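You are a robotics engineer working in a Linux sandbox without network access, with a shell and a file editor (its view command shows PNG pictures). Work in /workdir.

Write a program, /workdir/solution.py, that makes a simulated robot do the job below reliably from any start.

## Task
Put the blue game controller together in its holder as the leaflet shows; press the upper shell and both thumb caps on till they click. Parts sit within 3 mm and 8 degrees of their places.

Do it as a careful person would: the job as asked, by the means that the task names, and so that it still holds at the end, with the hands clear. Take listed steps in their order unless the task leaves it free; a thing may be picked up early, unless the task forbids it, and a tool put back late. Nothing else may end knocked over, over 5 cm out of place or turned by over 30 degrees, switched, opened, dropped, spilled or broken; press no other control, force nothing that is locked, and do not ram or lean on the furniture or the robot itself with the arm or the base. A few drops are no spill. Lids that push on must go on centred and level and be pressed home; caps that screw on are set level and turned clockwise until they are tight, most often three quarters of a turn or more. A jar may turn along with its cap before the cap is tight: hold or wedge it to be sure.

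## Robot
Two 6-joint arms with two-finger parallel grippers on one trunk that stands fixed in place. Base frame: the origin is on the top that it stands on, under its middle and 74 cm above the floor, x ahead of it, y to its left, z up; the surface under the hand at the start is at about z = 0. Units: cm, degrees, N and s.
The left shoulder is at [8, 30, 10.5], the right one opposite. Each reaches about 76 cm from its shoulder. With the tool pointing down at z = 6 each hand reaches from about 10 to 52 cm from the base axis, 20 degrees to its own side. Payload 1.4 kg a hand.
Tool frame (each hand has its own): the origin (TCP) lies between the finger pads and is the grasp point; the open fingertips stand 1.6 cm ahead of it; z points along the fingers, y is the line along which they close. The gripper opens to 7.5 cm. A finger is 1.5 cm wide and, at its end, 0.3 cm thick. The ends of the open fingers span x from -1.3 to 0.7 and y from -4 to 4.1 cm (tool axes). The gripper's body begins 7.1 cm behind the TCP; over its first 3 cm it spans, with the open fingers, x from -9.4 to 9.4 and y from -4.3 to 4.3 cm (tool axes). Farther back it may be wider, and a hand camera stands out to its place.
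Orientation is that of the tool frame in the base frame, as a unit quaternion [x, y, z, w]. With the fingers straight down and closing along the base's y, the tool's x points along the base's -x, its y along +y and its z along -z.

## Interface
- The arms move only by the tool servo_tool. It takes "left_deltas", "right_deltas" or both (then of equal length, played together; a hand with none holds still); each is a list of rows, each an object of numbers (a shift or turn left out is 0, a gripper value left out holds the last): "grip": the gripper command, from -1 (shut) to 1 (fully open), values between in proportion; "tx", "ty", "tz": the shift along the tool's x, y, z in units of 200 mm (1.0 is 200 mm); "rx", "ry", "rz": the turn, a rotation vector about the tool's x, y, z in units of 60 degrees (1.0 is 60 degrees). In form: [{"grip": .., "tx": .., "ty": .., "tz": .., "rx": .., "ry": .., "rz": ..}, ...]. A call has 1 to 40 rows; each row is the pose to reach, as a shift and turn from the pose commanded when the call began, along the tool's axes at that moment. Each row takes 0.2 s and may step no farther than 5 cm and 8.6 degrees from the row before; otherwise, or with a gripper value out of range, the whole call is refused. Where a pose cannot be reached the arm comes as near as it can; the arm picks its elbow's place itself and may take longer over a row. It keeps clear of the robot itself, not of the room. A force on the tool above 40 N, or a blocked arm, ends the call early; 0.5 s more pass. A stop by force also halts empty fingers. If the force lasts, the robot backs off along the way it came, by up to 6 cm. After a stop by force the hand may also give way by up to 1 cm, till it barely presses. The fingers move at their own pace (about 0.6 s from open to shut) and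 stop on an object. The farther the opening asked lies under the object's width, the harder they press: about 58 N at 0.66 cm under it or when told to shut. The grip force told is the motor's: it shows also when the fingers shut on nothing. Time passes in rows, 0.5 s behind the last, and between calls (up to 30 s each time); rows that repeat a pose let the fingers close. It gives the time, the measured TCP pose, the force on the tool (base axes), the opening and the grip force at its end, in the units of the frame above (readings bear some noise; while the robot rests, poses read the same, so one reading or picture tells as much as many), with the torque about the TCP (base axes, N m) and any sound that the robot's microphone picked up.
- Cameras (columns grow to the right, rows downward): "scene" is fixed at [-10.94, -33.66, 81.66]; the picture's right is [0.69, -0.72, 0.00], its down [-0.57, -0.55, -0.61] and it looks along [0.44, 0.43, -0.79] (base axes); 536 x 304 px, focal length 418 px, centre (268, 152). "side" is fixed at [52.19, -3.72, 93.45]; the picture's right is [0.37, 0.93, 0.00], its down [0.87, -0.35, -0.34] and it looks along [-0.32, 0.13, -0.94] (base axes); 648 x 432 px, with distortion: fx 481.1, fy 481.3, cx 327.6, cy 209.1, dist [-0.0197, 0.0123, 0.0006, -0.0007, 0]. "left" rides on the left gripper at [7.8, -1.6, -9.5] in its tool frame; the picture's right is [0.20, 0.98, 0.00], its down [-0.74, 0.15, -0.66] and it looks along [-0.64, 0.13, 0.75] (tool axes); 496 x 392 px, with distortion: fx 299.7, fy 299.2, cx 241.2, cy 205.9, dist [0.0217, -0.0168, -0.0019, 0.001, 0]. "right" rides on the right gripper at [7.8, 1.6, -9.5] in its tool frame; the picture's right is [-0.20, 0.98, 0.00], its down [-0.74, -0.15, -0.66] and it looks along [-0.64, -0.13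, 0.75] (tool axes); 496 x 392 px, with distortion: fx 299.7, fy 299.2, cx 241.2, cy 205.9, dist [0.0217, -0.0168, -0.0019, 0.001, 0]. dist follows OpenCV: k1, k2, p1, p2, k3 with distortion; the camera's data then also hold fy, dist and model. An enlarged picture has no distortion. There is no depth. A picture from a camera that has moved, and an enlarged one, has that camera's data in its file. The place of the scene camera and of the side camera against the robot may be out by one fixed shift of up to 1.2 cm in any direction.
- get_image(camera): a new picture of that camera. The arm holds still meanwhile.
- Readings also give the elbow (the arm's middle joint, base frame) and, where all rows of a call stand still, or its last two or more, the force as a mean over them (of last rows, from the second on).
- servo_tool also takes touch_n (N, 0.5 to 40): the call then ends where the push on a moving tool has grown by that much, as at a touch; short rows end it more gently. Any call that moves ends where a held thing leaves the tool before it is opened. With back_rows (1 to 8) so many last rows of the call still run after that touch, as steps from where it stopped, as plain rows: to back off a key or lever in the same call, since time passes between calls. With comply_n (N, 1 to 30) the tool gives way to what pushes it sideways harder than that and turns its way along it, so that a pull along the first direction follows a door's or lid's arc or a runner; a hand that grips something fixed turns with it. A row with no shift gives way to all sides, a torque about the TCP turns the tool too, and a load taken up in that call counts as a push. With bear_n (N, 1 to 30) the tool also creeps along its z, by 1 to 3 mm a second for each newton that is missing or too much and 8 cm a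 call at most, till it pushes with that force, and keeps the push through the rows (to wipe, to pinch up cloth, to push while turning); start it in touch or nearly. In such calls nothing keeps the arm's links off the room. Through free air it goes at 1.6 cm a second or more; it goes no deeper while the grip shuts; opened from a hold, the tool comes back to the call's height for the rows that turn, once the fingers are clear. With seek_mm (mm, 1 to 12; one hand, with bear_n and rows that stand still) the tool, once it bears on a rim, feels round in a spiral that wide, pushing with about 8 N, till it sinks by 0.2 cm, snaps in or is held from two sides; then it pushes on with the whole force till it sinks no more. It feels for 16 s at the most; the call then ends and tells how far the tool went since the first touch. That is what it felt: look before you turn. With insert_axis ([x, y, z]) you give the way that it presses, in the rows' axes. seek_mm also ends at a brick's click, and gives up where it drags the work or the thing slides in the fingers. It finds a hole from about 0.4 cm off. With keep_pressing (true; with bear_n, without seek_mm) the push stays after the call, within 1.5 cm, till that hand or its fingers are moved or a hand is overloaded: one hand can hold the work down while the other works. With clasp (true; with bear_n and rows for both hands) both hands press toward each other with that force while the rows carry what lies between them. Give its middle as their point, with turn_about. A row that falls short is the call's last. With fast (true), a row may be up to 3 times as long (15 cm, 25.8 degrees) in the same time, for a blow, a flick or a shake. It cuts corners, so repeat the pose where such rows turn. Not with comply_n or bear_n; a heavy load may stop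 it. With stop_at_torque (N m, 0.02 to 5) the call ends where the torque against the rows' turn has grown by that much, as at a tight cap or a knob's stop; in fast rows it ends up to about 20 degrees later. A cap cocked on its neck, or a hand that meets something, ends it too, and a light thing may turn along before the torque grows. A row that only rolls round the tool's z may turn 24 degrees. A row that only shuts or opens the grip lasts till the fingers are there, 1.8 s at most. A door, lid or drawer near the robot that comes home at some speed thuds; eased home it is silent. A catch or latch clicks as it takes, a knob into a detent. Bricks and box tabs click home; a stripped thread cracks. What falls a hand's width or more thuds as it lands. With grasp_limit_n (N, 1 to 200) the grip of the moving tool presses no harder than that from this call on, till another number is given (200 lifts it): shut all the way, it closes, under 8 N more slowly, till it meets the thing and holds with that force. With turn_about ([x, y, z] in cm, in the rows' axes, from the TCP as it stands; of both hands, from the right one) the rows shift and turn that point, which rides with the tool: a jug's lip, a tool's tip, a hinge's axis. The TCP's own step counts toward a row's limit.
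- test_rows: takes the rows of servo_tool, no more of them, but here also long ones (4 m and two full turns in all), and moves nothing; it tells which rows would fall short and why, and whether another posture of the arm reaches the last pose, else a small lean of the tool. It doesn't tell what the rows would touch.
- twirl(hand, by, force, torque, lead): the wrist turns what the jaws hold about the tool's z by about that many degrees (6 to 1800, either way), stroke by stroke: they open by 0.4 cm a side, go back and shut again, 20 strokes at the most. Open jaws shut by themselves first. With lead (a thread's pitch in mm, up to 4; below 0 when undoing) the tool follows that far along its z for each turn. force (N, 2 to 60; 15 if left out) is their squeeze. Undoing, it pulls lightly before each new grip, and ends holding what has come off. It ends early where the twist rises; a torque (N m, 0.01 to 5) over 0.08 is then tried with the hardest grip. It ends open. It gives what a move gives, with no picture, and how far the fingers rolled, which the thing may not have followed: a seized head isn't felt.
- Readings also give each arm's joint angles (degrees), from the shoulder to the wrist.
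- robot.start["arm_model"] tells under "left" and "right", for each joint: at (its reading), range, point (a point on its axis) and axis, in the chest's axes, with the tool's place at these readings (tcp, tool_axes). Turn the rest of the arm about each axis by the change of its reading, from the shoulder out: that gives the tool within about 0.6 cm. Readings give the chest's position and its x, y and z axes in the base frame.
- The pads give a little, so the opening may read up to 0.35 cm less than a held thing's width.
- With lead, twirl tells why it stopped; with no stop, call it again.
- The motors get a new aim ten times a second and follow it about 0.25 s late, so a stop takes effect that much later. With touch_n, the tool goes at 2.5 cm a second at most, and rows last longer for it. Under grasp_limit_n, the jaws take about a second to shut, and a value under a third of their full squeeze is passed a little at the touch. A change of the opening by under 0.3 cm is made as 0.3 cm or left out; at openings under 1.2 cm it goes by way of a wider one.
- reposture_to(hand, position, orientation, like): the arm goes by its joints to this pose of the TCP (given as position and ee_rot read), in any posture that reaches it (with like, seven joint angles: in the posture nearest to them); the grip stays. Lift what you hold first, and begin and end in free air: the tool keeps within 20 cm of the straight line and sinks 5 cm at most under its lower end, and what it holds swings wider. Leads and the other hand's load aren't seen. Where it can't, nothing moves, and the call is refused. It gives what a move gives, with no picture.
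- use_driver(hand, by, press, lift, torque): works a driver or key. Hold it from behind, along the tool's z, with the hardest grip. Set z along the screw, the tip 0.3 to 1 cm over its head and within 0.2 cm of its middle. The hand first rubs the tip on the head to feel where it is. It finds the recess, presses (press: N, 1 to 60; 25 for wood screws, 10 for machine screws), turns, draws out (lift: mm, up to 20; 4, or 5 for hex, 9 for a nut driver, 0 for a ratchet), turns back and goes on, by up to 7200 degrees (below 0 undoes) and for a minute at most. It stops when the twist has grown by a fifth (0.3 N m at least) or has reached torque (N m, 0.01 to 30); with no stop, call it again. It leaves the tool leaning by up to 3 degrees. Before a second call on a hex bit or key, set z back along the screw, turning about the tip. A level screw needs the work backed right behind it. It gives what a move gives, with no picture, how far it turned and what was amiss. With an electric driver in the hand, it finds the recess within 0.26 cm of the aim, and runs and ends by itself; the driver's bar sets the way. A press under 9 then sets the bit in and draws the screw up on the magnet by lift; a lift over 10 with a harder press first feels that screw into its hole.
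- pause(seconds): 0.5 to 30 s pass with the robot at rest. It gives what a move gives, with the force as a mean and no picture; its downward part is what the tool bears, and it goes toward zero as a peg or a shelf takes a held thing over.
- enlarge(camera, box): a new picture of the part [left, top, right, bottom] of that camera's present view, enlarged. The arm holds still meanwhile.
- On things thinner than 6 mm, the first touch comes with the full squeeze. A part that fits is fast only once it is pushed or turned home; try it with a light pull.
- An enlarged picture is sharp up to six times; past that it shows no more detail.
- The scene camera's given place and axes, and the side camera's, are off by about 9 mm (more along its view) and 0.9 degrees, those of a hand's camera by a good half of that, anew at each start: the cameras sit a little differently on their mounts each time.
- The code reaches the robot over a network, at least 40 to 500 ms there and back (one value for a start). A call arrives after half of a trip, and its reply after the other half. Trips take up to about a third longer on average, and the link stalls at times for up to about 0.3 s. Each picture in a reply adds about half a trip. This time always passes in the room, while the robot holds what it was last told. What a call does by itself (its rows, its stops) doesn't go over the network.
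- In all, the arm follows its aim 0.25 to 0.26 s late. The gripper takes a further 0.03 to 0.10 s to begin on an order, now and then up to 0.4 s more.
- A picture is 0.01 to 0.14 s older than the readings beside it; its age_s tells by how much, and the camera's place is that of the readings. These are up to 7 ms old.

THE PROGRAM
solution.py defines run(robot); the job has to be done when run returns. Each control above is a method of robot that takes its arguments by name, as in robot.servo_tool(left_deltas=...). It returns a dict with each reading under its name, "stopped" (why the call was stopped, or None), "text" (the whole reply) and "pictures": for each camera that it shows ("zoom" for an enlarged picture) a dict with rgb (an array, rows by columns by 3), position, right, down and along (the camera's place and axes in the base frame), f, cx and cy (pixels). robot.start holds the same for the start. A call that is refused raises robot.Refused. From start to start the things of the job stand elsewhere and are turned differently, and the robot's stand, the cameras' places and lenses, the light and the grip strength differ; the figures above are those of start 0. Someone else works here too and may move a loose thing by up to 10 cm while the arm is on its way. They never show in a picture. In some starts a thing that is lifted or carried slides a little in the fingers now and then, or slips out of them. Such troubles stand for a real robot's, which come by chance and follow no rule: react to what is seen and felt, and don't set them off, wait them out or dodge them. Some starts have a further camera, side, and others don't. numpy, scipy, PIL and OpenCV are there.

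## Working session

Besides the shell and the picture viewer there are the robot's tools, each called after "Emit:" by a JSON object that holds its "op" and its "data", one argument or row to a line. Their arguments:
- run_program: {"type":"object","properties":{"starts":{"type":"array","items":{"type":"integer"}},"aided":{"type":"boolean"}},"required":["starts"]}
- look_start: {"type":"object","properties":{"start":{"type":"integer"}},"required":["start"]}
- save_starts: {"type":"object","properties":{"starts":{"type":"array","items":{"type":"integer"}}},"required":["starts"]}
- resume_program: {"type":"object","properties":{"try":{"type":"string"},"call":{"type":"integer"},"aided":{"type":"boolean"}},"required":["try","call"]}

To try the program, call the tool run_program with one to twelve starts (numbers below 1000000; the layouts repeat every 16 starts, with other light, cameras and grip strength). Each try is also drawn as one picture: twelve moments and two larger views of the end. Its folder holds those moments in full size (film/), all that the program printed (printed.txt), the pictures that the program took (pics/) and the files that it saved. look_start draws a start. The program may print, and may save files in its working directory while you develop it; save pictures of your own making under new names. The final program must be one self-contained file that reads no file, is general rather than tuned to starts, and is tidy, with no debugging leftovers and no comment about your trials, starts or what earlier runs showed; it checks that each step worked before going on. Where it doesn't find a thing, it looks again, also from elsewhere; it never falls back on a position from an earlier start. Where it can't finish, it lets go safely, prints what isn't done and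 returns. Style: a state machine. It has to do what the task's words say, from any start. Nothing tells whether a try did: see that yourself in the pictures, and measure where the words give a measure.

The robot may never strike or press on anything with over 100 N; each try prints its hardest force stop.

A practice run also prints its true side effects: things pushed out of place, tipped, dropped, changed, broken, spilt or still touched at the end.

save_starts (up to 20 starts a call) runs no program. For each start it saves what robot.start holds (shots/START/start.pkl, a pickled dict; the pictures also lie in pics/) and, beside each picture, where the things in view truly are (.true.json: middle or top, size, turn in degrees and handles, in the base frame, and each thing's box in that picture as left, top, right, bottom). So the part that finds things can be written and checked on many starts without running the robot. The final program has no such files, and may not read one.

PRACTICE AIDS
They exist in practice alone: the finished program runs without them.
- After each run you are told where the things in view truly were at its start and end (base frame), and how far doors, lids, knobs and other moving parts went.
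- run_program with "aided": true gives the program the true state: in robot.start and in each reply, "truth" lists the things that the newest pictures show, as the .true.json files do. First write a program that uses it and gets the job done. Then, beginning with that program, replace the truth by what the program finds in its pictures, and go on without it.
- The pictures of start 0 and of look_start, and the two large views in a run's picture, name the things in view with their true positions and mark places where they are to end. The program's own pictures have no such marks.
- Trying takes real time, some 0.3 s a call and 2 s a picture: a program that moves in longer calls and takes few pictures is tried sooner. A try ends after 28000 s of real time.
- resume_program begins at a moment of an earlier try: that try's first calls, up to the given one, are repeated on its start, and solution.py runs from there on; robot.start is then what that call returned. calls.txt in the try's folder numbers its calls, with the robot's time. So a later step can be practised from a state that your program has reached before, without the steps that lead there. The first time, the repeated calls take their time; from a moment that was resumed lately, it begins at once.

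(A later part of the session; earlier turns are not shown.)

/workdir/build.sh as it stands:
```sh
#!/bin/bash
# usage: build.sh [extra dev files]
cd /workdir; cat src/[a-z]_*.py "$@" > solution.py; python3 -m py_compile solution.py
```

```bash
cd /workdir && cat src/a_head.py src/e_arm.py
```

```text
"""Assemble the blue game controller in its holder.

Every part is known as a small coloured mesh.  The hand cameras fit these meshes to the
edges in their pictures, which tells where a part lies, how it sits in the fingers and
where its seat is.  A state machine fetches, seats and checks one part after the other.
Units: cm, degrees, N.  Poses are 4x4 matrices.
"""
import contextlib
import itertools

import cv2
import numpy as np
from scipy import ndimage
from scipy.linalg import block_diag
from scipy.spatial import ConvexHull
from scipy.spatial.distance import cdist
from scipy.spatial.transform import Rotation


# ---------------------------------------------------------------- poses

def pose(position=(0, 0, 0), rotation=None):
    T = np.eye(4)
    T[:3, 3] = position
    if rotation is not None:
        T[:3, :3] = rotation
    return T


def turn(vector):
    """Rotation matrix of a rotation vector given in degrees."""
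    return cv2.Rodrigues(np.radians(np.asarray(vector, float)))[0]


def turn_vector(rotation):
    return Rotation.from_matrix(rotation[:3, :3]).as_rotvec(degrees=True)


def flat(x=0.0, y=0.0, z=0.0, yaw=0.0):
    return pose((x, y, z), turn((0, 0, yaw)))


def inv(T):
    return pose(-T[:3, :3].T @ T[:3, 3], T[:3, :3].T)


def apply(T, points):
    return np.asarray(points, float) @ T[:3, :3].T + T[:3, 3]


def yaw_of(T):
    return np.degrees(np.arctan2(T[1, 0] - T[0, 1], T[0, 0] + T[1, 1]))


def tilt_of(T):
    return np.degrees(np.arccos(np.clip(T[2, 2], -1, 1)))


def wrap(angle, period=360.0):
    return (angle + period / 2) % period - period / 2


def norm(vector):
    return float(np.linalg.norm(vector))


def nudged(T, step):
    """T shifted by step[:3] and turned about its own origin by step[3:]."""
    return pose(T[:3, 3] + step[:3], turn(step[3:]) @ T[:3, :3])


def angle_between(A, B):
    return norm(turn_vector(inv(A) @ B))


def step_between(A, B):
    """The step that nudges A onto B."""
    return np.r_[B[:3, 3] - A[:3, 3], turn_vector(B[:3, :3] @ A[:3, :3].T)]


# ---------------------------------------------------------------- arms and hands

DOWN = pose(rotation=np.diag([-1.0, 1.0, -1.0]))
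FINGER_TIP, FULL_OPENING, LINK_BALLS = 1.8, 7.5, 10
JOINT_STIFFNESS = np.array([140, 140, 140, 18, 20, 18])  # N cm for each degree
RAIL = np.array(list(itertools.product(np.linspace(-9.4, 0.7, 6), (-4.3, -2, 0, 2, 4.3), (-7.1, -10))))
WRIST_MOTOR = np.array(list(itertools.product((0, 3, 5.9), (-3, 0, 3), (-3, 3))))
FINGER_EDGE = np.array([(x, min(0.2 + 0.27 * depth, 2.4) if depth < 6 else 2.4, FINGER_TIP - depth)
                        for depth in (0, 0.6, 1.3, 2.1, 3.1, 4.3, 6.4, 8.7)
                        for x in np.linspace(0.7, -0.44 - depth, 4)])


def raised(T, by):
    return pose((0, 0, by)) @ T


def backed(tool, rise):
    """A tool pose drawn back along the fingers until it has risen by so much."""
    return tool @ pose((0, 0, rise / tool[2, 2]))


def line(start, goal, pace):
    """Poses on the straight way to a goal, `pace` cm apart at most."""
    step = step_between(start, goal)
    count = int(max(norm(step[:3]) / pace, norm(step[3:]) / 8.0)) + 1
    return [nudged(start, step * k / count) for k in range(1, count + 1)]


class Arm:
    """Kinematics of one arm, and balls that enclose it."""

    def __init__(self, start, side):
        model = start["arm_model"][side]
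        chest = pose(start["chest position"], np.array(start["chest axes"]).T)
        self.moving = [k for k, (low, high) in enumerate(model["range"]) if high > low]
        self.at, self.range, points, axes = (np.array(model[key], float)[self.moving]
                                             for key in ("at", "range", "point", "axis"))
        self.points = apply(chest, points)
        self.axes = axes @ chest[:3, :3].T / np.linalg.norm(axes, axis=1)[:, None]
        self.tool = chest @ pose(model["tcp"], Rotation.from_matrix(np.array(model["tool_axes"]).T).as_matrix())
        self.base = self.points[0, :2]
        camera = View(start["pictures"][side]).pose
        self.camera = inv(reading_of(start, side)) @ camera

    def chain(self, joints):
        """The tool's pose, and a point on each joint's axis with that axis."""
        R, shift, points, axes = np.eye(3), np.zeros(3), [], []
        for angle, point, axis in zip(joints - self.at, self.points, self.axes):
            points.append(R @ point + shift)
            axes.append(R @ axis)
            R = R @ turn(axis * angle)
            shift = points[-1] - R @ point
        return pose(shift, R) @ self.tool, np.array(points), np.array(axes)

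    def bearing(self, T):
        """Direction in which the wrist stands out from the base when the tool is at T."""
        wrist = apply(T, apply(inv(self.tool), self.points[-1]))[:2] - self.base
        return np.degrees(np.arctan2(wrist[1], wrist[0]))

    def distance(self, T):
        return norm(T[:2, 3] - self.base)

    def solve(self, T, margin=3.0):
        """Joint angles that put the tool at T, or None."""
        if not 8 < self.distance(T) < 68:
            return None
        joints = self.at.copy()
        swing = wrap(self.bearing(T) - self.bearing(self.tool))
        joints[0] += swing * self.axes[0, 2]
        joints[-1] = wrap(joints[-1] + (yaw_of(T @ inv(self.tool)) - swing) * self.axes[-1, 2])
        if abs(joints[-1]) > self.range[-1, 1] + 30:
            return None
        weights = np.array([1, 1, 1, 0.35, 0.35, 0.35])
        for _ in range(14):
            joints = np.clip(joints, self.range[:, 0] + margin, self.range[:, 1] - margin)
            tool, points, axes = self.chain(joints)
            miss = weights * np.r_[T[:3, 3] - tool[:3, 3],
                                   np.degrees(cv2.Rodrigues(T[:3, :3] @ tool[:3, :3].T)[0].ravel())]
            if norm(miss) < 0.05:
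                return joints
            J = weights[:, None] * np.vstack([np.radians(np.cross(axes, tool[:3, 3] - points)).T, axes.T])
            step = np.linalg.solve(J.T @ J + 2e-4 * np.eye(6), J.T @ miss)
            joints = joints + step * min(1.0, 30 / np.abs(step).max())
        return None

    def lead(self, joints, force):
        """The step by which the aim has to lie beyond the tool for the soft joints to push with just this force."""
        tool, points, axes = self.chain(joints)
        torques = np.cross(axes, tool[:3, 3] - points) @ force
        return step_between(tool, self.chain(joints + torques / JOINT_STIFFNESS)[0])

    def balls(self, joints, opening, tool=None):
        """Rows of x, y, z and radius that outline the arm and its hand."""
        model, points, axes = self.chain(joints)
        share = np.linspace(0, 1, 6)[:, None]
        links = np.vstack([points[1] + share[2:] * (points[2] - points[1]), points[2] + share * (points[3] - points[2])])
        wrist = pose(points[4], np.c_[axes[4], np.cross(axes[5], axes[4]), axes[5]])
        fingers = FINGER_EDGE + (0, opening / 2, 0)
        hand = np.vstack([self.camera[:3, 3] - 1.1 * self.camera[:3, 2], RAIL, fingers, fingers * (1, -1, 1)])
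        centres = np.vstack([links, apply(model if tool is None else tool, hand), apply(wrist, WRIST_MOTOR)])
        return np.c_[centres, np.r_[np.full(LINK_BALLS, 4.6), 2.0, np.zeros(len(centres) - LINK_BALLS - 1)]]


def reading_of(reply, side):
    return pose(reply[side + "_position"], Rotation.from_quat(reply[side + "_ee_rot"]).as_matrix())


class Setback(Exception):
    """A step didn't work."""


class Link:
    """Calls the robot's controls, and counts the clicks that their replies tell of."""

    def __init__(self, robot):
        self.robot, self.start, self.clicks = robot, robot.start, 0

    def __call__(self, control, **arguments):
        try:
            reply = getattr(self.robot, control)(**arguments)
        except self.robot.Refused as refusal:
            raise Setback(f"refused: {refusal}") from refusal
        self.clicks += sum(line.startswith("heard") and ("snap" in line or "click" in line)
                           for line in reply["text"].splitlines())
        return reply


class Camera:
    def __init__(self, link, name):
        self.link, self.name = link, name
        self.lens = View(link.start["pictures"][name])
        self.doubt = np.array([0.7, 1.0, 1.0])

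    def look(self, at=None, size=None):
        """The whole view, or `size` cm around a point enlarged."""
        if at is None:
            return View(self.link("get_image", camera=self.name)["pictures"][self.name], self.lens.pose)
        return View(self.link("enlarge", camera=self.name, box=self.lens.box(at, size))["pictures"]["zoom"], self.lens.pose)

    def in_front(self):
        """Placed meshes that belong to the camera's own carrier."""
        return []

    def anchor(self, seen, truth):
        """Put the camera's pose right by a thing that a fit has placed at `seen`."""
        self.lens.pose = truth @ inv(seen.pose) @ self.lens.pose


class Hand(Camera):
    """One hand with its camera.

    The readings are some millimetres and degrees off.  `error` is the step that puts them right,
    as far as the pictures have told, in axes that swing with the arm; `doubt` is how unsure the
    height and the two tilts still are.  `pose` is the reading put right.
    """

    def __init__(self, link, name):
        super().__init__(link, name)
        self.arm = Arm(link.start, name)
        self.mount, self.calibrated = self.arm.camera, False
        self.error, self.doubt = np.zeros(6), np.array([0.5, 3.0, 3.0])
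        self.joints = self.home_joints = np.array(link.start[name + "_joint angles"], float)[self.arm.moving]
        self.note(link.start)
        self.home = self.aim = self.read

    def note(self, reply):
        joints = np.array(reply[self.name + "_joint angles"], float)[self.arm.moving]
        grown = np.hypot(self.doubt, norm(joints - self.joints) * np.array([0.006, 0.02, 0.02]))
        self.doubt = np.maximum(self.doubt, np.minimum(grown, (0.4, 1.2, 1.2)))
        self.reply, self.joints = reply, joints
        self.read = reading_of(reply, self.name)
        self.opening = float(reply[self.name + "_width"])
        self.force = np.array(reply[self.name + "_ft_force"], float)

    def swing(self, T):
        return np.kron(np.eye(2), turn((0, 0, self.arm.bearing(T))))

    def put_right(self, reading):
        return nudged(reading, self.swing(reading) @ self.error)

    @property
    def pose(self):
        return self.put_right(self.read)

    def reading_for(self, T):
        rough = nudged(T, -self.swing(T) @ self.error)
        return nudged(T, -self.swing(rough) @ self.error)

    def anchor(self, seen, truth):
        self.error = self.swing(self.read).T @ step_between(self.read, truth @ inv(seen.pose) @ self.pose)
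        self.doubt = np.minimum(self.doubt, np.maximum(3 * seen.doubt[2:5], (0.08, 0.3, 0.3)))

    def shift(self, by):
        """Take the hand to be so far from where it was thought to be."""
        self.error[:3] += self.swing(self.read)[:3, :3].T @ by

    # ------------------------------------------------ moving

    def play(self, poses, opening=None, gain=1.0, **options):
        """Run through poses, one a row, and give the reason for a stop.

        The soft joints lag behind `aim`, the reading that they were last sent to.  `gain` is the
        share of that lag which is made up for: none where the hand touches something.
        """
        self.aim = nudged(self.aim, gain * step_between(self.aim, self.read))
        readings = [self.reading_for(T) for T in poses]
        readings = line(self.aim, readings[0], 4.5) + readings[1:]
        for first in range(0, len(readings), 40):
            batch = readings[first:first + 40]
            self.note(self.link("servo_tool", **self.rows(batch, opening), **options))
            self.aim = self.read if self.reply["stopped"] else batch[-1]
            if self.reply["stopped"]:
                return self.reply["stopped"]
        return None

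    def rows(self, readings, opening=None):
        grip = {} if opening is None else {"grip": float(np.clip(2 * opening / FULL_OPENING - 1, -1, 1))}
        moves = [inv(self.aim) @ T for T in readings]
        values = [np.r_[move[:3, 3] / 20, turn_vector(move) / 60].tolist() for move in moves]
        return {self.name + "_deltas": [dict(zip(("tx", "ty", "tz", "rx", "ry", "rz"), row), **grip) for row in values]}

    def reaches(self, goal):
        """Ask the robot whether the hand gets to a pose nearby, with a little to spare."""
        rows = self.rows([self.reading_for(T) for T in (goal, raised(goal, -0.5))])
        return "fall short" not in self.link("test_rows", **rows)["text"]

    def go(self, goal, opening=None, pace=3.0, gain=1.0, **options):
        start = nudged(self.aim, gain * step_between(self.aim, self.read))
        return self.play(line(self.put_right(start), goal, pace), opening, gain, **options)

    def settle(self, goal, within=0.1, pace=3.0):
        """Go to a pose, and make up for the joints' friction in further small moves."""
        stopped = self.go(goal, pace=pace, gain=0.7)
        for _ in range(3):
            miss = step_between(self.pose, goal)
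            if stopped or norm(miss[:3]) + norm(miss[3:]) / 15 < within or self.force[2] > 7:
                break
            stopped = self.go(goal, gain=0.6)
        return stopped

    def set_fingers(self, opening, **options):
        self.play([self.put_right(self.aim)], opening, 0.0, **options)

    # ------------------------------------------------ looking

    def look(self, at=None, size=None):
        self.lens.pose = self.pose @ self.mount
        return super().look(at, size)

    def in_front(self):
        return [(finger_mesh(self.opening), self.pose)]

    def calibrate(self):
        """Find out from the fingers in the picture how the camera sits on its mount."""
        mesh, tool = self.in_front()[0]
        views = [self.look(), self.look(apply(tool, (-1, 0, -1)), self.opening + 3)]
        fits = []
        for x, y in itertools.product((-1.0, 0.0, 1.0), (-0.6, 0.6)):
            guesses = [pose(views[0].pose[:3, :3] @ (y, x, depth)) @ tool for depth in np.arange(-2.0, 2.1, 0.4)]
            fits += [Fit(views[:1], mesh, T, (0.5, 0.5, 0.5, 0.4, 0.4, 0.4), reach=7)
                     for _, T in sweep(views[0], mesh, guesses, 1.0, keep=2)]
        rough = max(fits, key=lambda fit: fit.score).pose
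        fit = Fit(views, mesh, pose(rough[:3, 3], tool[:3, :3]), (0.5, 0.5, 0.5, 0.1, 0.1, 0.1), reach=5, start=rough)
        if fit.score > 0.46:
            self.mount, self.calibrated = inv(fit.pose) @ views[0].pose, True
```

```bash
cd /workdir && cat src/j_job.py | sed -n 1,300p
```

```text
# ---------------------------------------------------------------- the state machine

class Job:
    """Each state is a method that does one step, checks it and returns the next state.

    `part` is the next one to be built in, `cover` one that has to make way first, and `grip` the
    pose of the held part in the tool's frame.  `unsettled` tells that something has gone wrong
    at the holder, so that what is built has to be looked over.  `looks` are the ones that are
    left to take in a search which is under way.
    """

    def __init__(self, robot):
        self.link = Link(robot)
        self.bench = Bench(self.link)
        self.hand, self.part = self.bench.left, self.bench.shell
        self.cover = self.move = self.grip = self.looks = None
        self.placed = self.unsettled = False

    def run(self):
        state = self.find_holder
        while state is not None:
            try:
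                state = state()
            except (Setback, ValueError) as setback:
                print(f"{self.part.name}: {setback}")
                self.part.setbacks += 1
                state = self.recover if self.part.setbacks <= 20 else self.give_up

    # ------------------------------------------------ states: finding things

    def find_holder(self):
        bench = self.bench
        for hand in (bench.left, bench.right):
            hand.calibrate()
        for _ in range(3):
            if any(bench.find_holder(camera) for camera in (*bench.cameras, bench.left, bench.right)):
                return self.take_bearings
            for hand in (bench.left, bench.right):
                hand.go(raised(hand.pose, 6))
        print("the holder isn't in sight")
        return self.give_up

    def take_bearings(self):
        """Look at the holder from above, and from now on reckon with the place that the hand sees."""
        bench, hand = self.bench, self.bench.left
        if not any(self.overlook_holder(yaw) for yaw in (0, -40, 40)):
            print("the hand camera doesn't show the holder")
            return self.give_up
        bench.put_holder(flat(*(hand.read - hand.pose)[:2, 3]) @ bench.holder)
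        hand.error[:2] = 0
        hand.set_fingers(0)
        bench.find_leaflet(hand)
        return self.survey

    def survey(self):
        """Look over the whole work area, for the parts and for free room."""
        self.bench.search(self.bench.left)
        for count, hand in enumerate(self.tour(self.bench.work_area(), 8), 1):
            self.bench.search(hand)
            if count >= 3 and not self.bench.missing():
                break
        return self.next_part

    def next_part(self):
        part = next((part for part in self.bench.parts if part.name not in self.bench.built), None)
        if part is None:
            return self.finish
        self.turn_to(part)
        return self.plan

    def search(self):
        """Look on for the part; if it doesn't show, clear away what may cover it."""
        bench, part = self.bench, self.part
        looks, self.looks = self.looks or self.looks_around(self.hand.pose[:3, 3]), None
        for _ in looks:
            if part.pose is not None:
                self.looks = looks
                return self.plan
        covers = [other for other in bench.lying() if other.broad and not other.shifted]
        self.cover = max(covers, key=lambda other: (other.pose[2, 3], -other.size[0]), default=None)
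        if self.cover is None:
            part.setbacks += 5
            bench.lose(part)
            raise Setback("not found")
        return self.plan

    def review(self):
        """See that the parts which are built in still sit in their places."""
        for part in self.bench.exposed():
            self.confirm(part)
        self.unsettled = False
        return self.next_part

    # ------------------------------------------------ states: fetching a part

    def plan(self):
        if self.cover is None or self.cover.pose is None:
            if self.part.pose is None:
                return self.search
            self.cover = self.bench.lying_on(self.part)
        part = self.cover or self.part
        if self.unsettled and part is self.part and not self.bench.over_holder(apply(part.pose, part.middle)):
            return self.review
        self.choose_move(part)
        return self.approach

    def approach(self):
        """Hover over the part, and see that it still lies there and can be taken as planned."""
        bench, part, hand = self.bench, self.move.part, self.move.hand
        self.travel(hand, self.hovering(self.move.source @ self.move.grasp), self.move.opening)
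        if not hand.calibrated:
            hand.calibrate()
        middle = apply(part.pose, part.middle)
        if bench.over_holder(middle):
            self.anchor_at_holder(1.5)
        fit = bench.locate(hand, hand.look(middle, norm(part.size) + 6), part, middle, 3.0)
        if not part.shown_by(fit) or bench.is_built(part, fit.pose):
            part.pose = None
            part.false_places.append(middle)
            part.failed_grasps += [self.move.source @ self.move.grasp] * part.fallen
            raise Setback(f"the {part.name} isn't where it was seen")
        self.looks = None
        self.take_note(fit)
        astray = (middle - apply(part.pose, part.middle)) * (1, 1, 0)
        if norm(astray) < 2.5 and not bench.over_holder(middle):
            hand.shift(astray / 2)
            part.pose = pose(astray / 2) @ part.pose
        part.approaches += 1
        bench.chart(hand, hand.look())
        if bench.lying_on(part) is not None:
            self.cover = bench.lying_on(part)
            return self.plan
        self.choose_move(part)
        if not self.move.at_hand():
            return self.approach
        if not hand.reaches(self.move.source @ self.move.grasp):
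            part.failed_grasps.append(self.move.source @ self.move.grasp)
            return self.plan
        return self.come_down

    def come_down(self):
        """Lower the fingers round the part in stages, with a look after each."""
        bench, hand, move, part = self.bench, self.hand, self.move, self.move.part
        part.pose = move.source
        tips = lowest_tip(part.pose @ move.grasp, move.opening)
        top = apply(part.pose, part.outline)[:, 2].max()
        for rise in (max(top + 1.5, HOVER - 1) - tips, top + 0.6 - tips, 0.1):
            self.check(hand.go(backed(part.pose @ move.grasp, rise), move.opening, pace=3.0 if rise > 1.5 else 1.0))
            middle = apply(part.pose, part.middle)
            view = hand.look(middle, norm(part.size) + 1)
            slack = bench.slack(hand, part, None if bench.lies_flat(part, part.pose) else 3)
            fit = close_fit([view], part.mesh, part.pose, slack, bench.surroundings(hand, view, middle), 0.6)
            if fit.score < 0.25:
                part.pose = None
                raise Setback(f"the {part.name} has gone from under the hand")
            self.take_note(fit)
        self.check(hand.settle(part.pose @ move.grasp))
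        return self.grasp if move.pull is None else self.rake

    def rake(self):
        """Draw the part over the table."""
        hand, move, start = self.hand, self.move, self.hand.put_right(self.hand.aim)
        hand.go(pose(move.pull) @ start, pace=0.6, gain=0.0)
        move.part.pose = pose(0.85 * (hand.pose - start)[:3, 3] * (1, 1, 0)) @ move.part.pose
        hand.go(pose(0.92 * move.pull) @ start, gain=0.0)
        self.withdraw()
        return self.plan

    def grasp(self):
        """Shut the fingers and lift the part."""
        hand, move, part = self.hand, self.move, self.move.part
        hand.set_fingers(0, grasp_limit_n=12 if part.soft else 30)
        self.grip = move.hold.squared(inv(hand.pose) @ part.pose)
        part.pose, part.approaches = None, 0
        if not (self.holding() and self.fit_held([self.view_of_held()], shift=(0.2, 0.2, 0.06))):
            part.failed_grasps.append(move.source @ move.grasp)
            self.let_go(move.opening)
            self.bench.lose(part)
            raise Setback(f"the fingers didn't get hold of the {part.name}")
        self.check(hand.go(self.hovering(hand.pose), pace=1.5, gain=0.0))
        self.check_hold()
        return self.carry if move.spot is None else self.set_aside

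    def set_aside(self):
        """Set the part down on a free spot."""
        bench, hand, move, part = self.bench, self.hand, self.move, self.move.part
        for _ in range(3):
            self.travel(hand, self.hovering(move.spot @ inv(self.grip)))
            self.check_hold()
            bench.chart(hand, hand.look(), [block(hand.pose @ self.grip, part.mesh.points.min(0), part.mesh.points.max(0))])
            if at_cells(bench.taken, apply(move.spot, part.outline)).mean() < 0.1 or not Planner(bench, part).relay([move]):
                break
        self.fit_held([self.view_of_held()])
        goal = move.spot @ inv(self.grip)
        goal = raised(goal, max(0.2 - lowest_tip(goal, 0), 0))
        self.check(hand.settle(raised(goal, 1.0), within=0.15))
        hand.go(raised(goal, -0.45), pace=0.3, gain=0.0)
        self.check_hold()
        rotation = move.spot[:3, :3] if tilt_of(move.spot) > TIPPED else turn((0, 0, yaw_of(move.spot)))
        part.pose = flat(*self.held_middle()[:2]) @ part.resting(rotation)
        part.shifted, self.cover = True, None
        self.let_go(move.opening)
        return self.plan

    # ------------------------------------------------ states: seating a part

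    def carry(self):
        self.travel(self.hand, self.hovering(self.over_seat(0)))
        self.measure()
        return self.insert

    def insert(self):
        """Line the part up just over its seat and lower it; where it catches, try again."""
        hand, part = self.hand, self.part
        hover = part.entry + 0.3
        self.check(hand.go(self.over_seat(hover + 0.3), pace=1.0))
        for gain in (0.9, 0.7, 0.5, 0.5):
            self.check(hand.go(self.over_seat(hover), gain=gain))
            miss = self.measure()
            if gain < 0.9 and norm(miss[:2]) < 0.08 and norm(miss[3:]) < 1.0:
                break
        gain = 0.4
        for attempt in range(12):
            aside = flat(yaw=137 * attempt) @ flat(0.02 * max(attempt - 3, 0))
            hand.go(pose(aside[:3, 3]) @ self.over_seat(hover), gain=gain)
            hand.go(pose(aside[:3, 3]) @ self.over_seat(part.home - 0.62), pace=0.4, gain=0.0)
            if self.link.clicks:
                return self.release
            miss = self.measure()
            if miss[2] < part.home and norm(miss[:2]) < 0.24:
                return self.release
            gain = np.array([0.5, 0.5, 0, 0, 0, 0.5])
        raise Setback("it doesn't go into its seat")

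    def release(self):
        self.hand.go(self.over_seat(0.1), gain=0.0)
        self.let_go(self.move.hold.width + 0.6)
        self.placed, self.part.pressings = True, 0
        return self.inspect

    def inspect(self):
        """See that the part sits in its place, and that it has clicked if it should."""
        bench, part = self.bench, self.part
        clicked = bool(part.presses and self.link.clicks)
        seated, seen_at = self.examine(part)
        if not (seated or clicked):
            self.placed = False
            bench.lose(part, seen_at)
            raise Setback("it isn't in its place")
        if clicked or not part.presses:
            bench.set_built(part, True)
            self.unsettled |= any(later.name in bench.built for later in bench.parts[bench.parts.index(part) + 1:])
            return self.review if self.unsettled else self.next_part
        if part.pressings <= len(part.presses):
            return self.press
        self.placed, part.pose = False, self.seat(part)
        raise Setback("it doesn't click")

    def press(self):
        """Press the part from above with the fingertips, harder and harder until it clicks."""
        hand, part = self.hand, self.part
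        hold, touch = self.easiest(part, part.presses[part.pressings % len(part.presses)])
        part.pressings += 1
        if angle_between(hand.pose, touch) > 20:
            self.travel(hand, raised(touch, 3.0))
            self.sight_seat(part)
        hand.set_fingers(hold.width, grasp_limit_n=20)
        self.check(hand.settle(raised(touch, 0.7), pace=1.0))
        hand.go(touch, pace=0.3, gain=0.0)
        start, joints = hand.put_right(hand.aim), hand.joints
        for force in np.r_[3:30:3, 30:44]:
            if self.link.clicks or hand.go(nudged(start, hand.arm.lead(joints, (0, 0, -force))), pace=0.25, gain=0.0):
                break
        hand.go(start, pace=0.5, gain=0.0)
        hand.go(self.hovering(raised(touch, 2.0)), pace=1.0, gain=0.0)
        return self.inspect

    # ------------------------------------------------ states: setbacks and the end

    def recover(self):
        """After a setback: get the hand clear, and go on from what there is."""
        bench, hand, move = self.bench, self.hand, self.move
        if bench.relief is None or move is None:
            return self.find_holder
        self.unsettled |= bench.over_holder(hand.pose[:3, 3], 4.0)
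        if self.grip is not None and self.link.clicks and move.part.presses:
            return self.release
        if self.grip is not None:
            hand.set_fingers(0)
            if self.holding():
                hand.go(self.hovering(hand.pose), pace=1.0, gain=0.0)
                if not Planner(bench, move.part).relay([move]):
                    move.spot = move.source
                return self.set_aside
            print(f"{move.part.name}: slipped out of the fingers")
            self.grip = None
            bench.lose(move.part)
        elif move.part.pose is not None and move.at_hand():
            move.part.failed_grasps.append(move.source @ move.grasp)
        self.withdraw()
```

```bash
cd /workdir && cat src/j_job.py | sed -n 300,560p
```

```text
        self.withdraw()
        return self.inspect if self.placed else self.plan

    def give_up(self):
        """Put down what is held, and tell what isn't done."""
        hand = self.hand
        with contextlib.suppress(Setback):
            if self.grip is not None:
                if self.holding():
                    self.travel(hand, self.hovering(self.move.source @ self.move.grasp))
                    hand.go(self.move.source @ self.move.grasp, pace=0.5, touch_n=8)
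                self.let_go(self.move.opening)
            if self.move is not None:
                self.withdraw()
        print("not done:", ", ".join(part.name for part in self.bench.parts if part.name not in self.bench.built))
        return None

    def finish(self):
        self.confirm(self.bench.shell)
        with contextlib.suppress(Setback):
            self.travel(self.hand, self.hand.home, FULL_OPENING)
        print("the controller is assembled")
        return None

    # ------------------------------------------------ moving

    def turn_to(self, part):
        self.part, self.placed, self.looks, self.link.clicks = part, False, None, 0

    @staticmethod
    def check(stopped):
        if stopped:
            raise Setback(stopped)

    def holding(self):
        width = self.move.hold.width
        return max(width - (0.9 if self.move.part.soft else 0.55), 0.15) < self.hand.opening < width + 0.65

    def check_hold(self):
        if not self.holding():
            raise Setback(f"the fingers stand {self.hand.opening:.1f} cm apart, not {self.move.hold.width:.1f}")

    def choose_move(self, part):
        part.moves += 1
        move = Planner(self.bench, part).choose(to_seat=part is self.part and not self.unsettled)
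        if move is None or part.moves > 60:
            middle = apply(part.pose, part.middle)
            self.looks = itertools.chain(self.looks_near(middle), self.looks or self.looks_around(middle))
            part.pose = self.cover = None
            raise Setback(f"no way to fetch the {part.name}")
        self.move = move

    def easiest(self, part, holds):
        """The hold that suits the arm best at a part's seat, and the tool's pose there."""
        room = self.bench.room(self.bench.left)
        options = [(hold, self.seat(part) @ hold.tool()) for hold in holds]
        return min(options, key=lambda option: room.cost(option[1], option[0].width + 1, 2.0))

    def hovering(self, tool):
        """The pose over a tool pose at which the fingers and what they hold clear all things on the table."""
        low = apply(tool, (0, 0, FINGER_TIP))[2]
        if self.grip is not None:
            low = min(low, apply(tool @ self.grip, self.move.part.outline)[:, 2].min())
        tops = [apply(part.pose, part.outline)[:, 2].max() + 1.5 for part in self.bench.lying()]
        return backed(tool, max(max(self.bench.assembly_height() + 2.0, HOVER, *tops) - low, 0.0))

    def travel(self, hand, goal, opening=None):
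        """Take a hand to a pose over the table; the other one goes home first."""
        if hand is not self.hand:
            self.travel(self.hand, self.hand.home, FULL_OPENING)
            self.hand = hand
        way = self.bench.room(hand).route(goal, opening or hand.opening)
        if way is None:
            if self.grip is None and self.move is not None:
                self.move.part.failed_grasps.append(self.move.source @ self.move.grasp)
            raise Setback("no free way")
        self.check(hand.play(way, opening) or hand.go(goal))

    def let_go(self, opening):
        self.grip = None
        self.hand.set_fingers(opening)
        self.withdraw()

    def withdraw(self):
        """Draw the fingers out along their length."""
        hand = self.hand
        if self.hovering(hand.pose)[2, 3] > hand.pose[2, 3] + 0.7:
            hand.go(backed(hand.pose, 1.5), pace=0.75, gain=0.0)
            hand.go(self.hovering(hand.pose))

    # ------------------------------------------------ looking

    def tour(self, unseen, stops):
        """Take the hands round until their cameras have had some cells in view."""
        for _ in range(stops):
            viewpoint = self.bench.viewpoint(unseen)
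            if viewpoint is None:
                return
            hand, goal, shown = viewpoint
            self.travel(hand, goal, FULL_OPENING)
            unseen &= ~shown
            yield hand

    def looks_around(self, point):
        """Look for the part in one way after the other, beginning about a point."""
        bench, part = self.bench, self.part
        on_holder = self.looks_at_holder(point)
        self.hand.set_fingers(FULL_OPENING)
        yield bench.search(self.hand)
        if bench.over_holder(point, 2.0):
            yield from on_holder
        yield from self.looks_near(point)
        yield from map(bench.search, bench.cameras)
        yield from on_holder
        yield from map(bench.search, itertools.chain(self.tour(bench.work_area(12), 12), bench.cameras))
        self.unsettled |= part.fallen

    def looks_near(self, point):
        nearby = self.bench.table & (np.linalg.norm(CELLS[..., :2] - point[:2], axis=-1) < 13)
        return map(self.bench.search, self.tour(nearby, 3))

    def looks_at_holder(self, point):
        for yaw in (0, -50) if self.part.fallen and self.unsettled else ():
            self.overlook_holder(yaw)
            yield self.bench.search_holder(self.bench.left, self.part, point)

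    def overlook_holder(self, yaw):
        """Take the left hand high over the holder, and tell whether it shows there."""
        hand = self.bench.left
        self.travel(hand, self.bench.overlook(yaw), FULL_OPENING)
        if not hand.calibrated:
            hand.calibrate()
        return self.anchor_at_holder(6.0)

    def anchor_at_holder(self, radius):
        fit = self.bench.sight_holder(self.hand, self.hand.look(), radius)
        if fit is not None:
            self.hand.anchor(fit, self.bench.holder)
        return fit is not None

    def take_note(self, fit):
        """Take over a close fit of the part.  If it lies on the table, that also tells the hand's error."""
        bench, hand, part, before = self.bench, self.hand, self.move.part, self.hand.pose
        low = apply(fit.pose, part.outline)[:, 2].min()
        if bench.lies_flat(part, fit.pose, max(hand.doubt[1] / 1.8, 1.0)):
            hand.anchor(fit, flat(*fit.pose[:2, 3], 0, yaw_of(fit.pose)))
            hand.shift((before - hand.pose)[:3, 3] * (1, 1, 0))
        elif (low < 0.3 or not part.broad) and not bench.over_holder(apply(fit.pose, part.middle)):
            hand.shift((0, 0, -low))
        part.pose = hand.pose @ inv(before) @ fit.pose

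    def seat(self, part):
        return self.bench.holder @ part.seat

    def anchor_at_guides(self, part, views, in_front):
        """Put the hand's pose right by the things round a part's seat, if the views show them."""
        bench, hand = self.bench, self.hand
        guides, others = bench.assembly(part.guides)
        others += hand.in_front() + [in_front]
        fit = close_fit(views, guides, bench.holder, (1, 1, *hand.doubt, 3), others)
        for enough, radius in ((0.55, 2.0), (0.36, 6.0)):
            guesses = [bench.holder @ flat(yaw=yaw) for yaw in range(-6, 7, 3) if fit.score < enough]
            for _, start in sweep(views[0], guides, guesses, radius, others) if guesses else ():
                other = close_fit(views, guides, start, (1, 1, *np.maximum(hand.doubt, radius * np.array([0.1, 0.5, 0.5])), 3), others)
                fit = other if other.score > fit.score + 0.04 else fit
        if fit.score > 0.3:
            hand.anchor(fit, bench.holder)
        return fit.score > 0.3

    def sight_seat(self, part):
        """Give a close view of a part's seat, or None if the things round it don't show."""
        hand = self.hand
        hand.set_fingers(FULL_OPENING)
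        views = [hand.look(), hand.look(apply(self.seat(part), part.middle), norm(part.size) + 3)]
        if not self.anchor_at_guides(part, views, (part.mesh, self.seat(part))):
            return None
        views[1].pose = hand.pose @ hand.mount
        return views[1]

    def examine(self, part):
        """Whether the part shows in its seat, and its pose if it shows at all.  One that has yet to
        click may stand a little proud."""
        view, seat = self.sight_seat(part), self.seat(part)
        if view is None:
            return False, None
        others = self.hand.in_front() + [(self.bench.assembly()[0], self.bench.holder)]
        fit = close_fit([view], part.mesh, seat, (0.2, 0.2, 0.2, 3, 3, 0.01 if part.round else 3), others)
        seen, expected = (apply(T, part.middle) for T in (fit.pose, seat))
        miss = step_between(seat, reckoned(seen, view.pose[:3, 3], expected, (0.06, 0.06, 0.3), part.depth_doubt) @ fit.pose)
        seated = norm(miss[:2]) < 0.22 and abs(miss[2]) < (0.5 if part.presses else 0.2) and norm(miss[3:]) < 6
        return seated and fit.score > 0.3, fit.pose if part.shown_by(fit) else None

    def confirm(self, part):
        """Look whether a part that has been built in is still in its seat; if not, it is the next to be built in."""
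        bench = self.bench
        above = bench.overlook(0) if part is bench.shell else self.hovering(self.easiest(part, part.holds)[1])
        self.travel(bench.left, above, FULL_OPENING)
        bench.set_built(part, False)
        seated, seen_at = self.examine(part)
        if not seated:
            self.turn_to(part)
            bench.lose(part, seen_at)
            raise Setback("it has been knocked out of its place")
        bench.set_built(part, True)

    # ------------------------------------------------ the held part

    def over_seat(self, height):
        """The tool's pose at which the held part is so high over its seat."""
        return raised(self.seat(self.part), height) @ inv(self.grip)

    def held_middle(self):
        return apply(self.hand.pose @ self.grip, self.move.part.middle)

    def view_of_held(self):
        return self.hand.look(self.held_middle(), norm(self.move.part.size) + 1)

    def held_mesh(self):
        """The held part's shape: a soft one is squashed between the pads."""
        part, across = self.move.part, self.grip[1, :3]
        if not part.soft:
            return part.mesh
        squash = 1 - (self.hand.opening + 0.08) / self.move.hold.width
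        return joined([(part.mesh, pose(rotation=np.eye(3) - squash * np.outer(across, across)))])

    def fit_held(self, views, others=(), shift=(0.05, 0.05, 0.2)):
        """See how the part sits in the fingers, if it shows.  `shift` is how far it may have slid since the last look."""
        hand, part, pinch = self.hand, self.move.part, self.move.hold.pinch
        expected, mesh, others = hand.pose @ self.grip, self.held_mesh(), hand.in_front() + list(others)
        pivot, slack = apply(expected, pinch), (0.3, 0.3, 0.3, *((0.7, 0.7, 0.01) if part.round else (1, 1, 3)))
        fit = close_fit(views, mesh, expected, slack, others)
        if fit.score < 0.5:
            swung = [pose(pivot, turn(hand.pose[:3, 1] * angle)) @ pose(-pivot) @ expected for angle in range(-30, 31, 5)]
            slid = close_fit(views, mesh, best_fit(views[0], mesh, swung, 1.0, slack, others).pose, slack, others)
            if slid.score > max(fit.score + 0.08, 0.45):
                fit, shift = slid, np.maximum(shift, 0.12)
        if fit.score < 0.2:
            return None
        self.grip = inv(hand.pose) @ reckoned(apply(fit.pose, pinch), views[0].pose[:3, 3], pivot, shift, part.depth_doubt) @ fit.pose
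        return fit

    def measure(self):
        """Fit the held part and its guides in the same pictures.  Gives the step from its seat to the part."""
        bench, hand, part = self.bench, self.hand, self.part
        self.check_hold()
        views = [hand.look(), hand.look(apply(hand.pose @ self.grip, part.focus), part.field)]
        held = self.fit_held(views[::-1] if part.broad else views[1:], [(bench.assembly()[0], bench.holder)])
        if held is None:
            raise Setback("it doesn't show between the fingers")
        if tilt_of(self.move.grasp @ self.grip) > 11 or held.score < 0.33:
            raise Setback("it has shifted in the fingers")
        if not self.anchor_at_guides(part, views, (self.held_mesh(), held.pose)):
            raise Setback("the holder doesn't show as it should")
        return step_between(self.seat(part), hand.pose @ self.grip)


def run(robot):
    Job(robot).run()
```

```bash
cd /workdir && ./build.sh dev/tail.py && tail -5 solution.py
```

```text
        D.job=job=Job(spy); d=pickle.load(open(RESUME[0]+'/ck/%04d.pkl'%RESUME[1],'rb')); restore(job,d,reply)
        first=getattr(job,RESUME[2] if len(RESUME)>2 else d['state']); job.find_holder=lambda:first
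    else:
        pickle.dump(dict(robot.start),open('start.pkl','wb')); D.job=job=Job(spy)
    job.run(); L('END')
```

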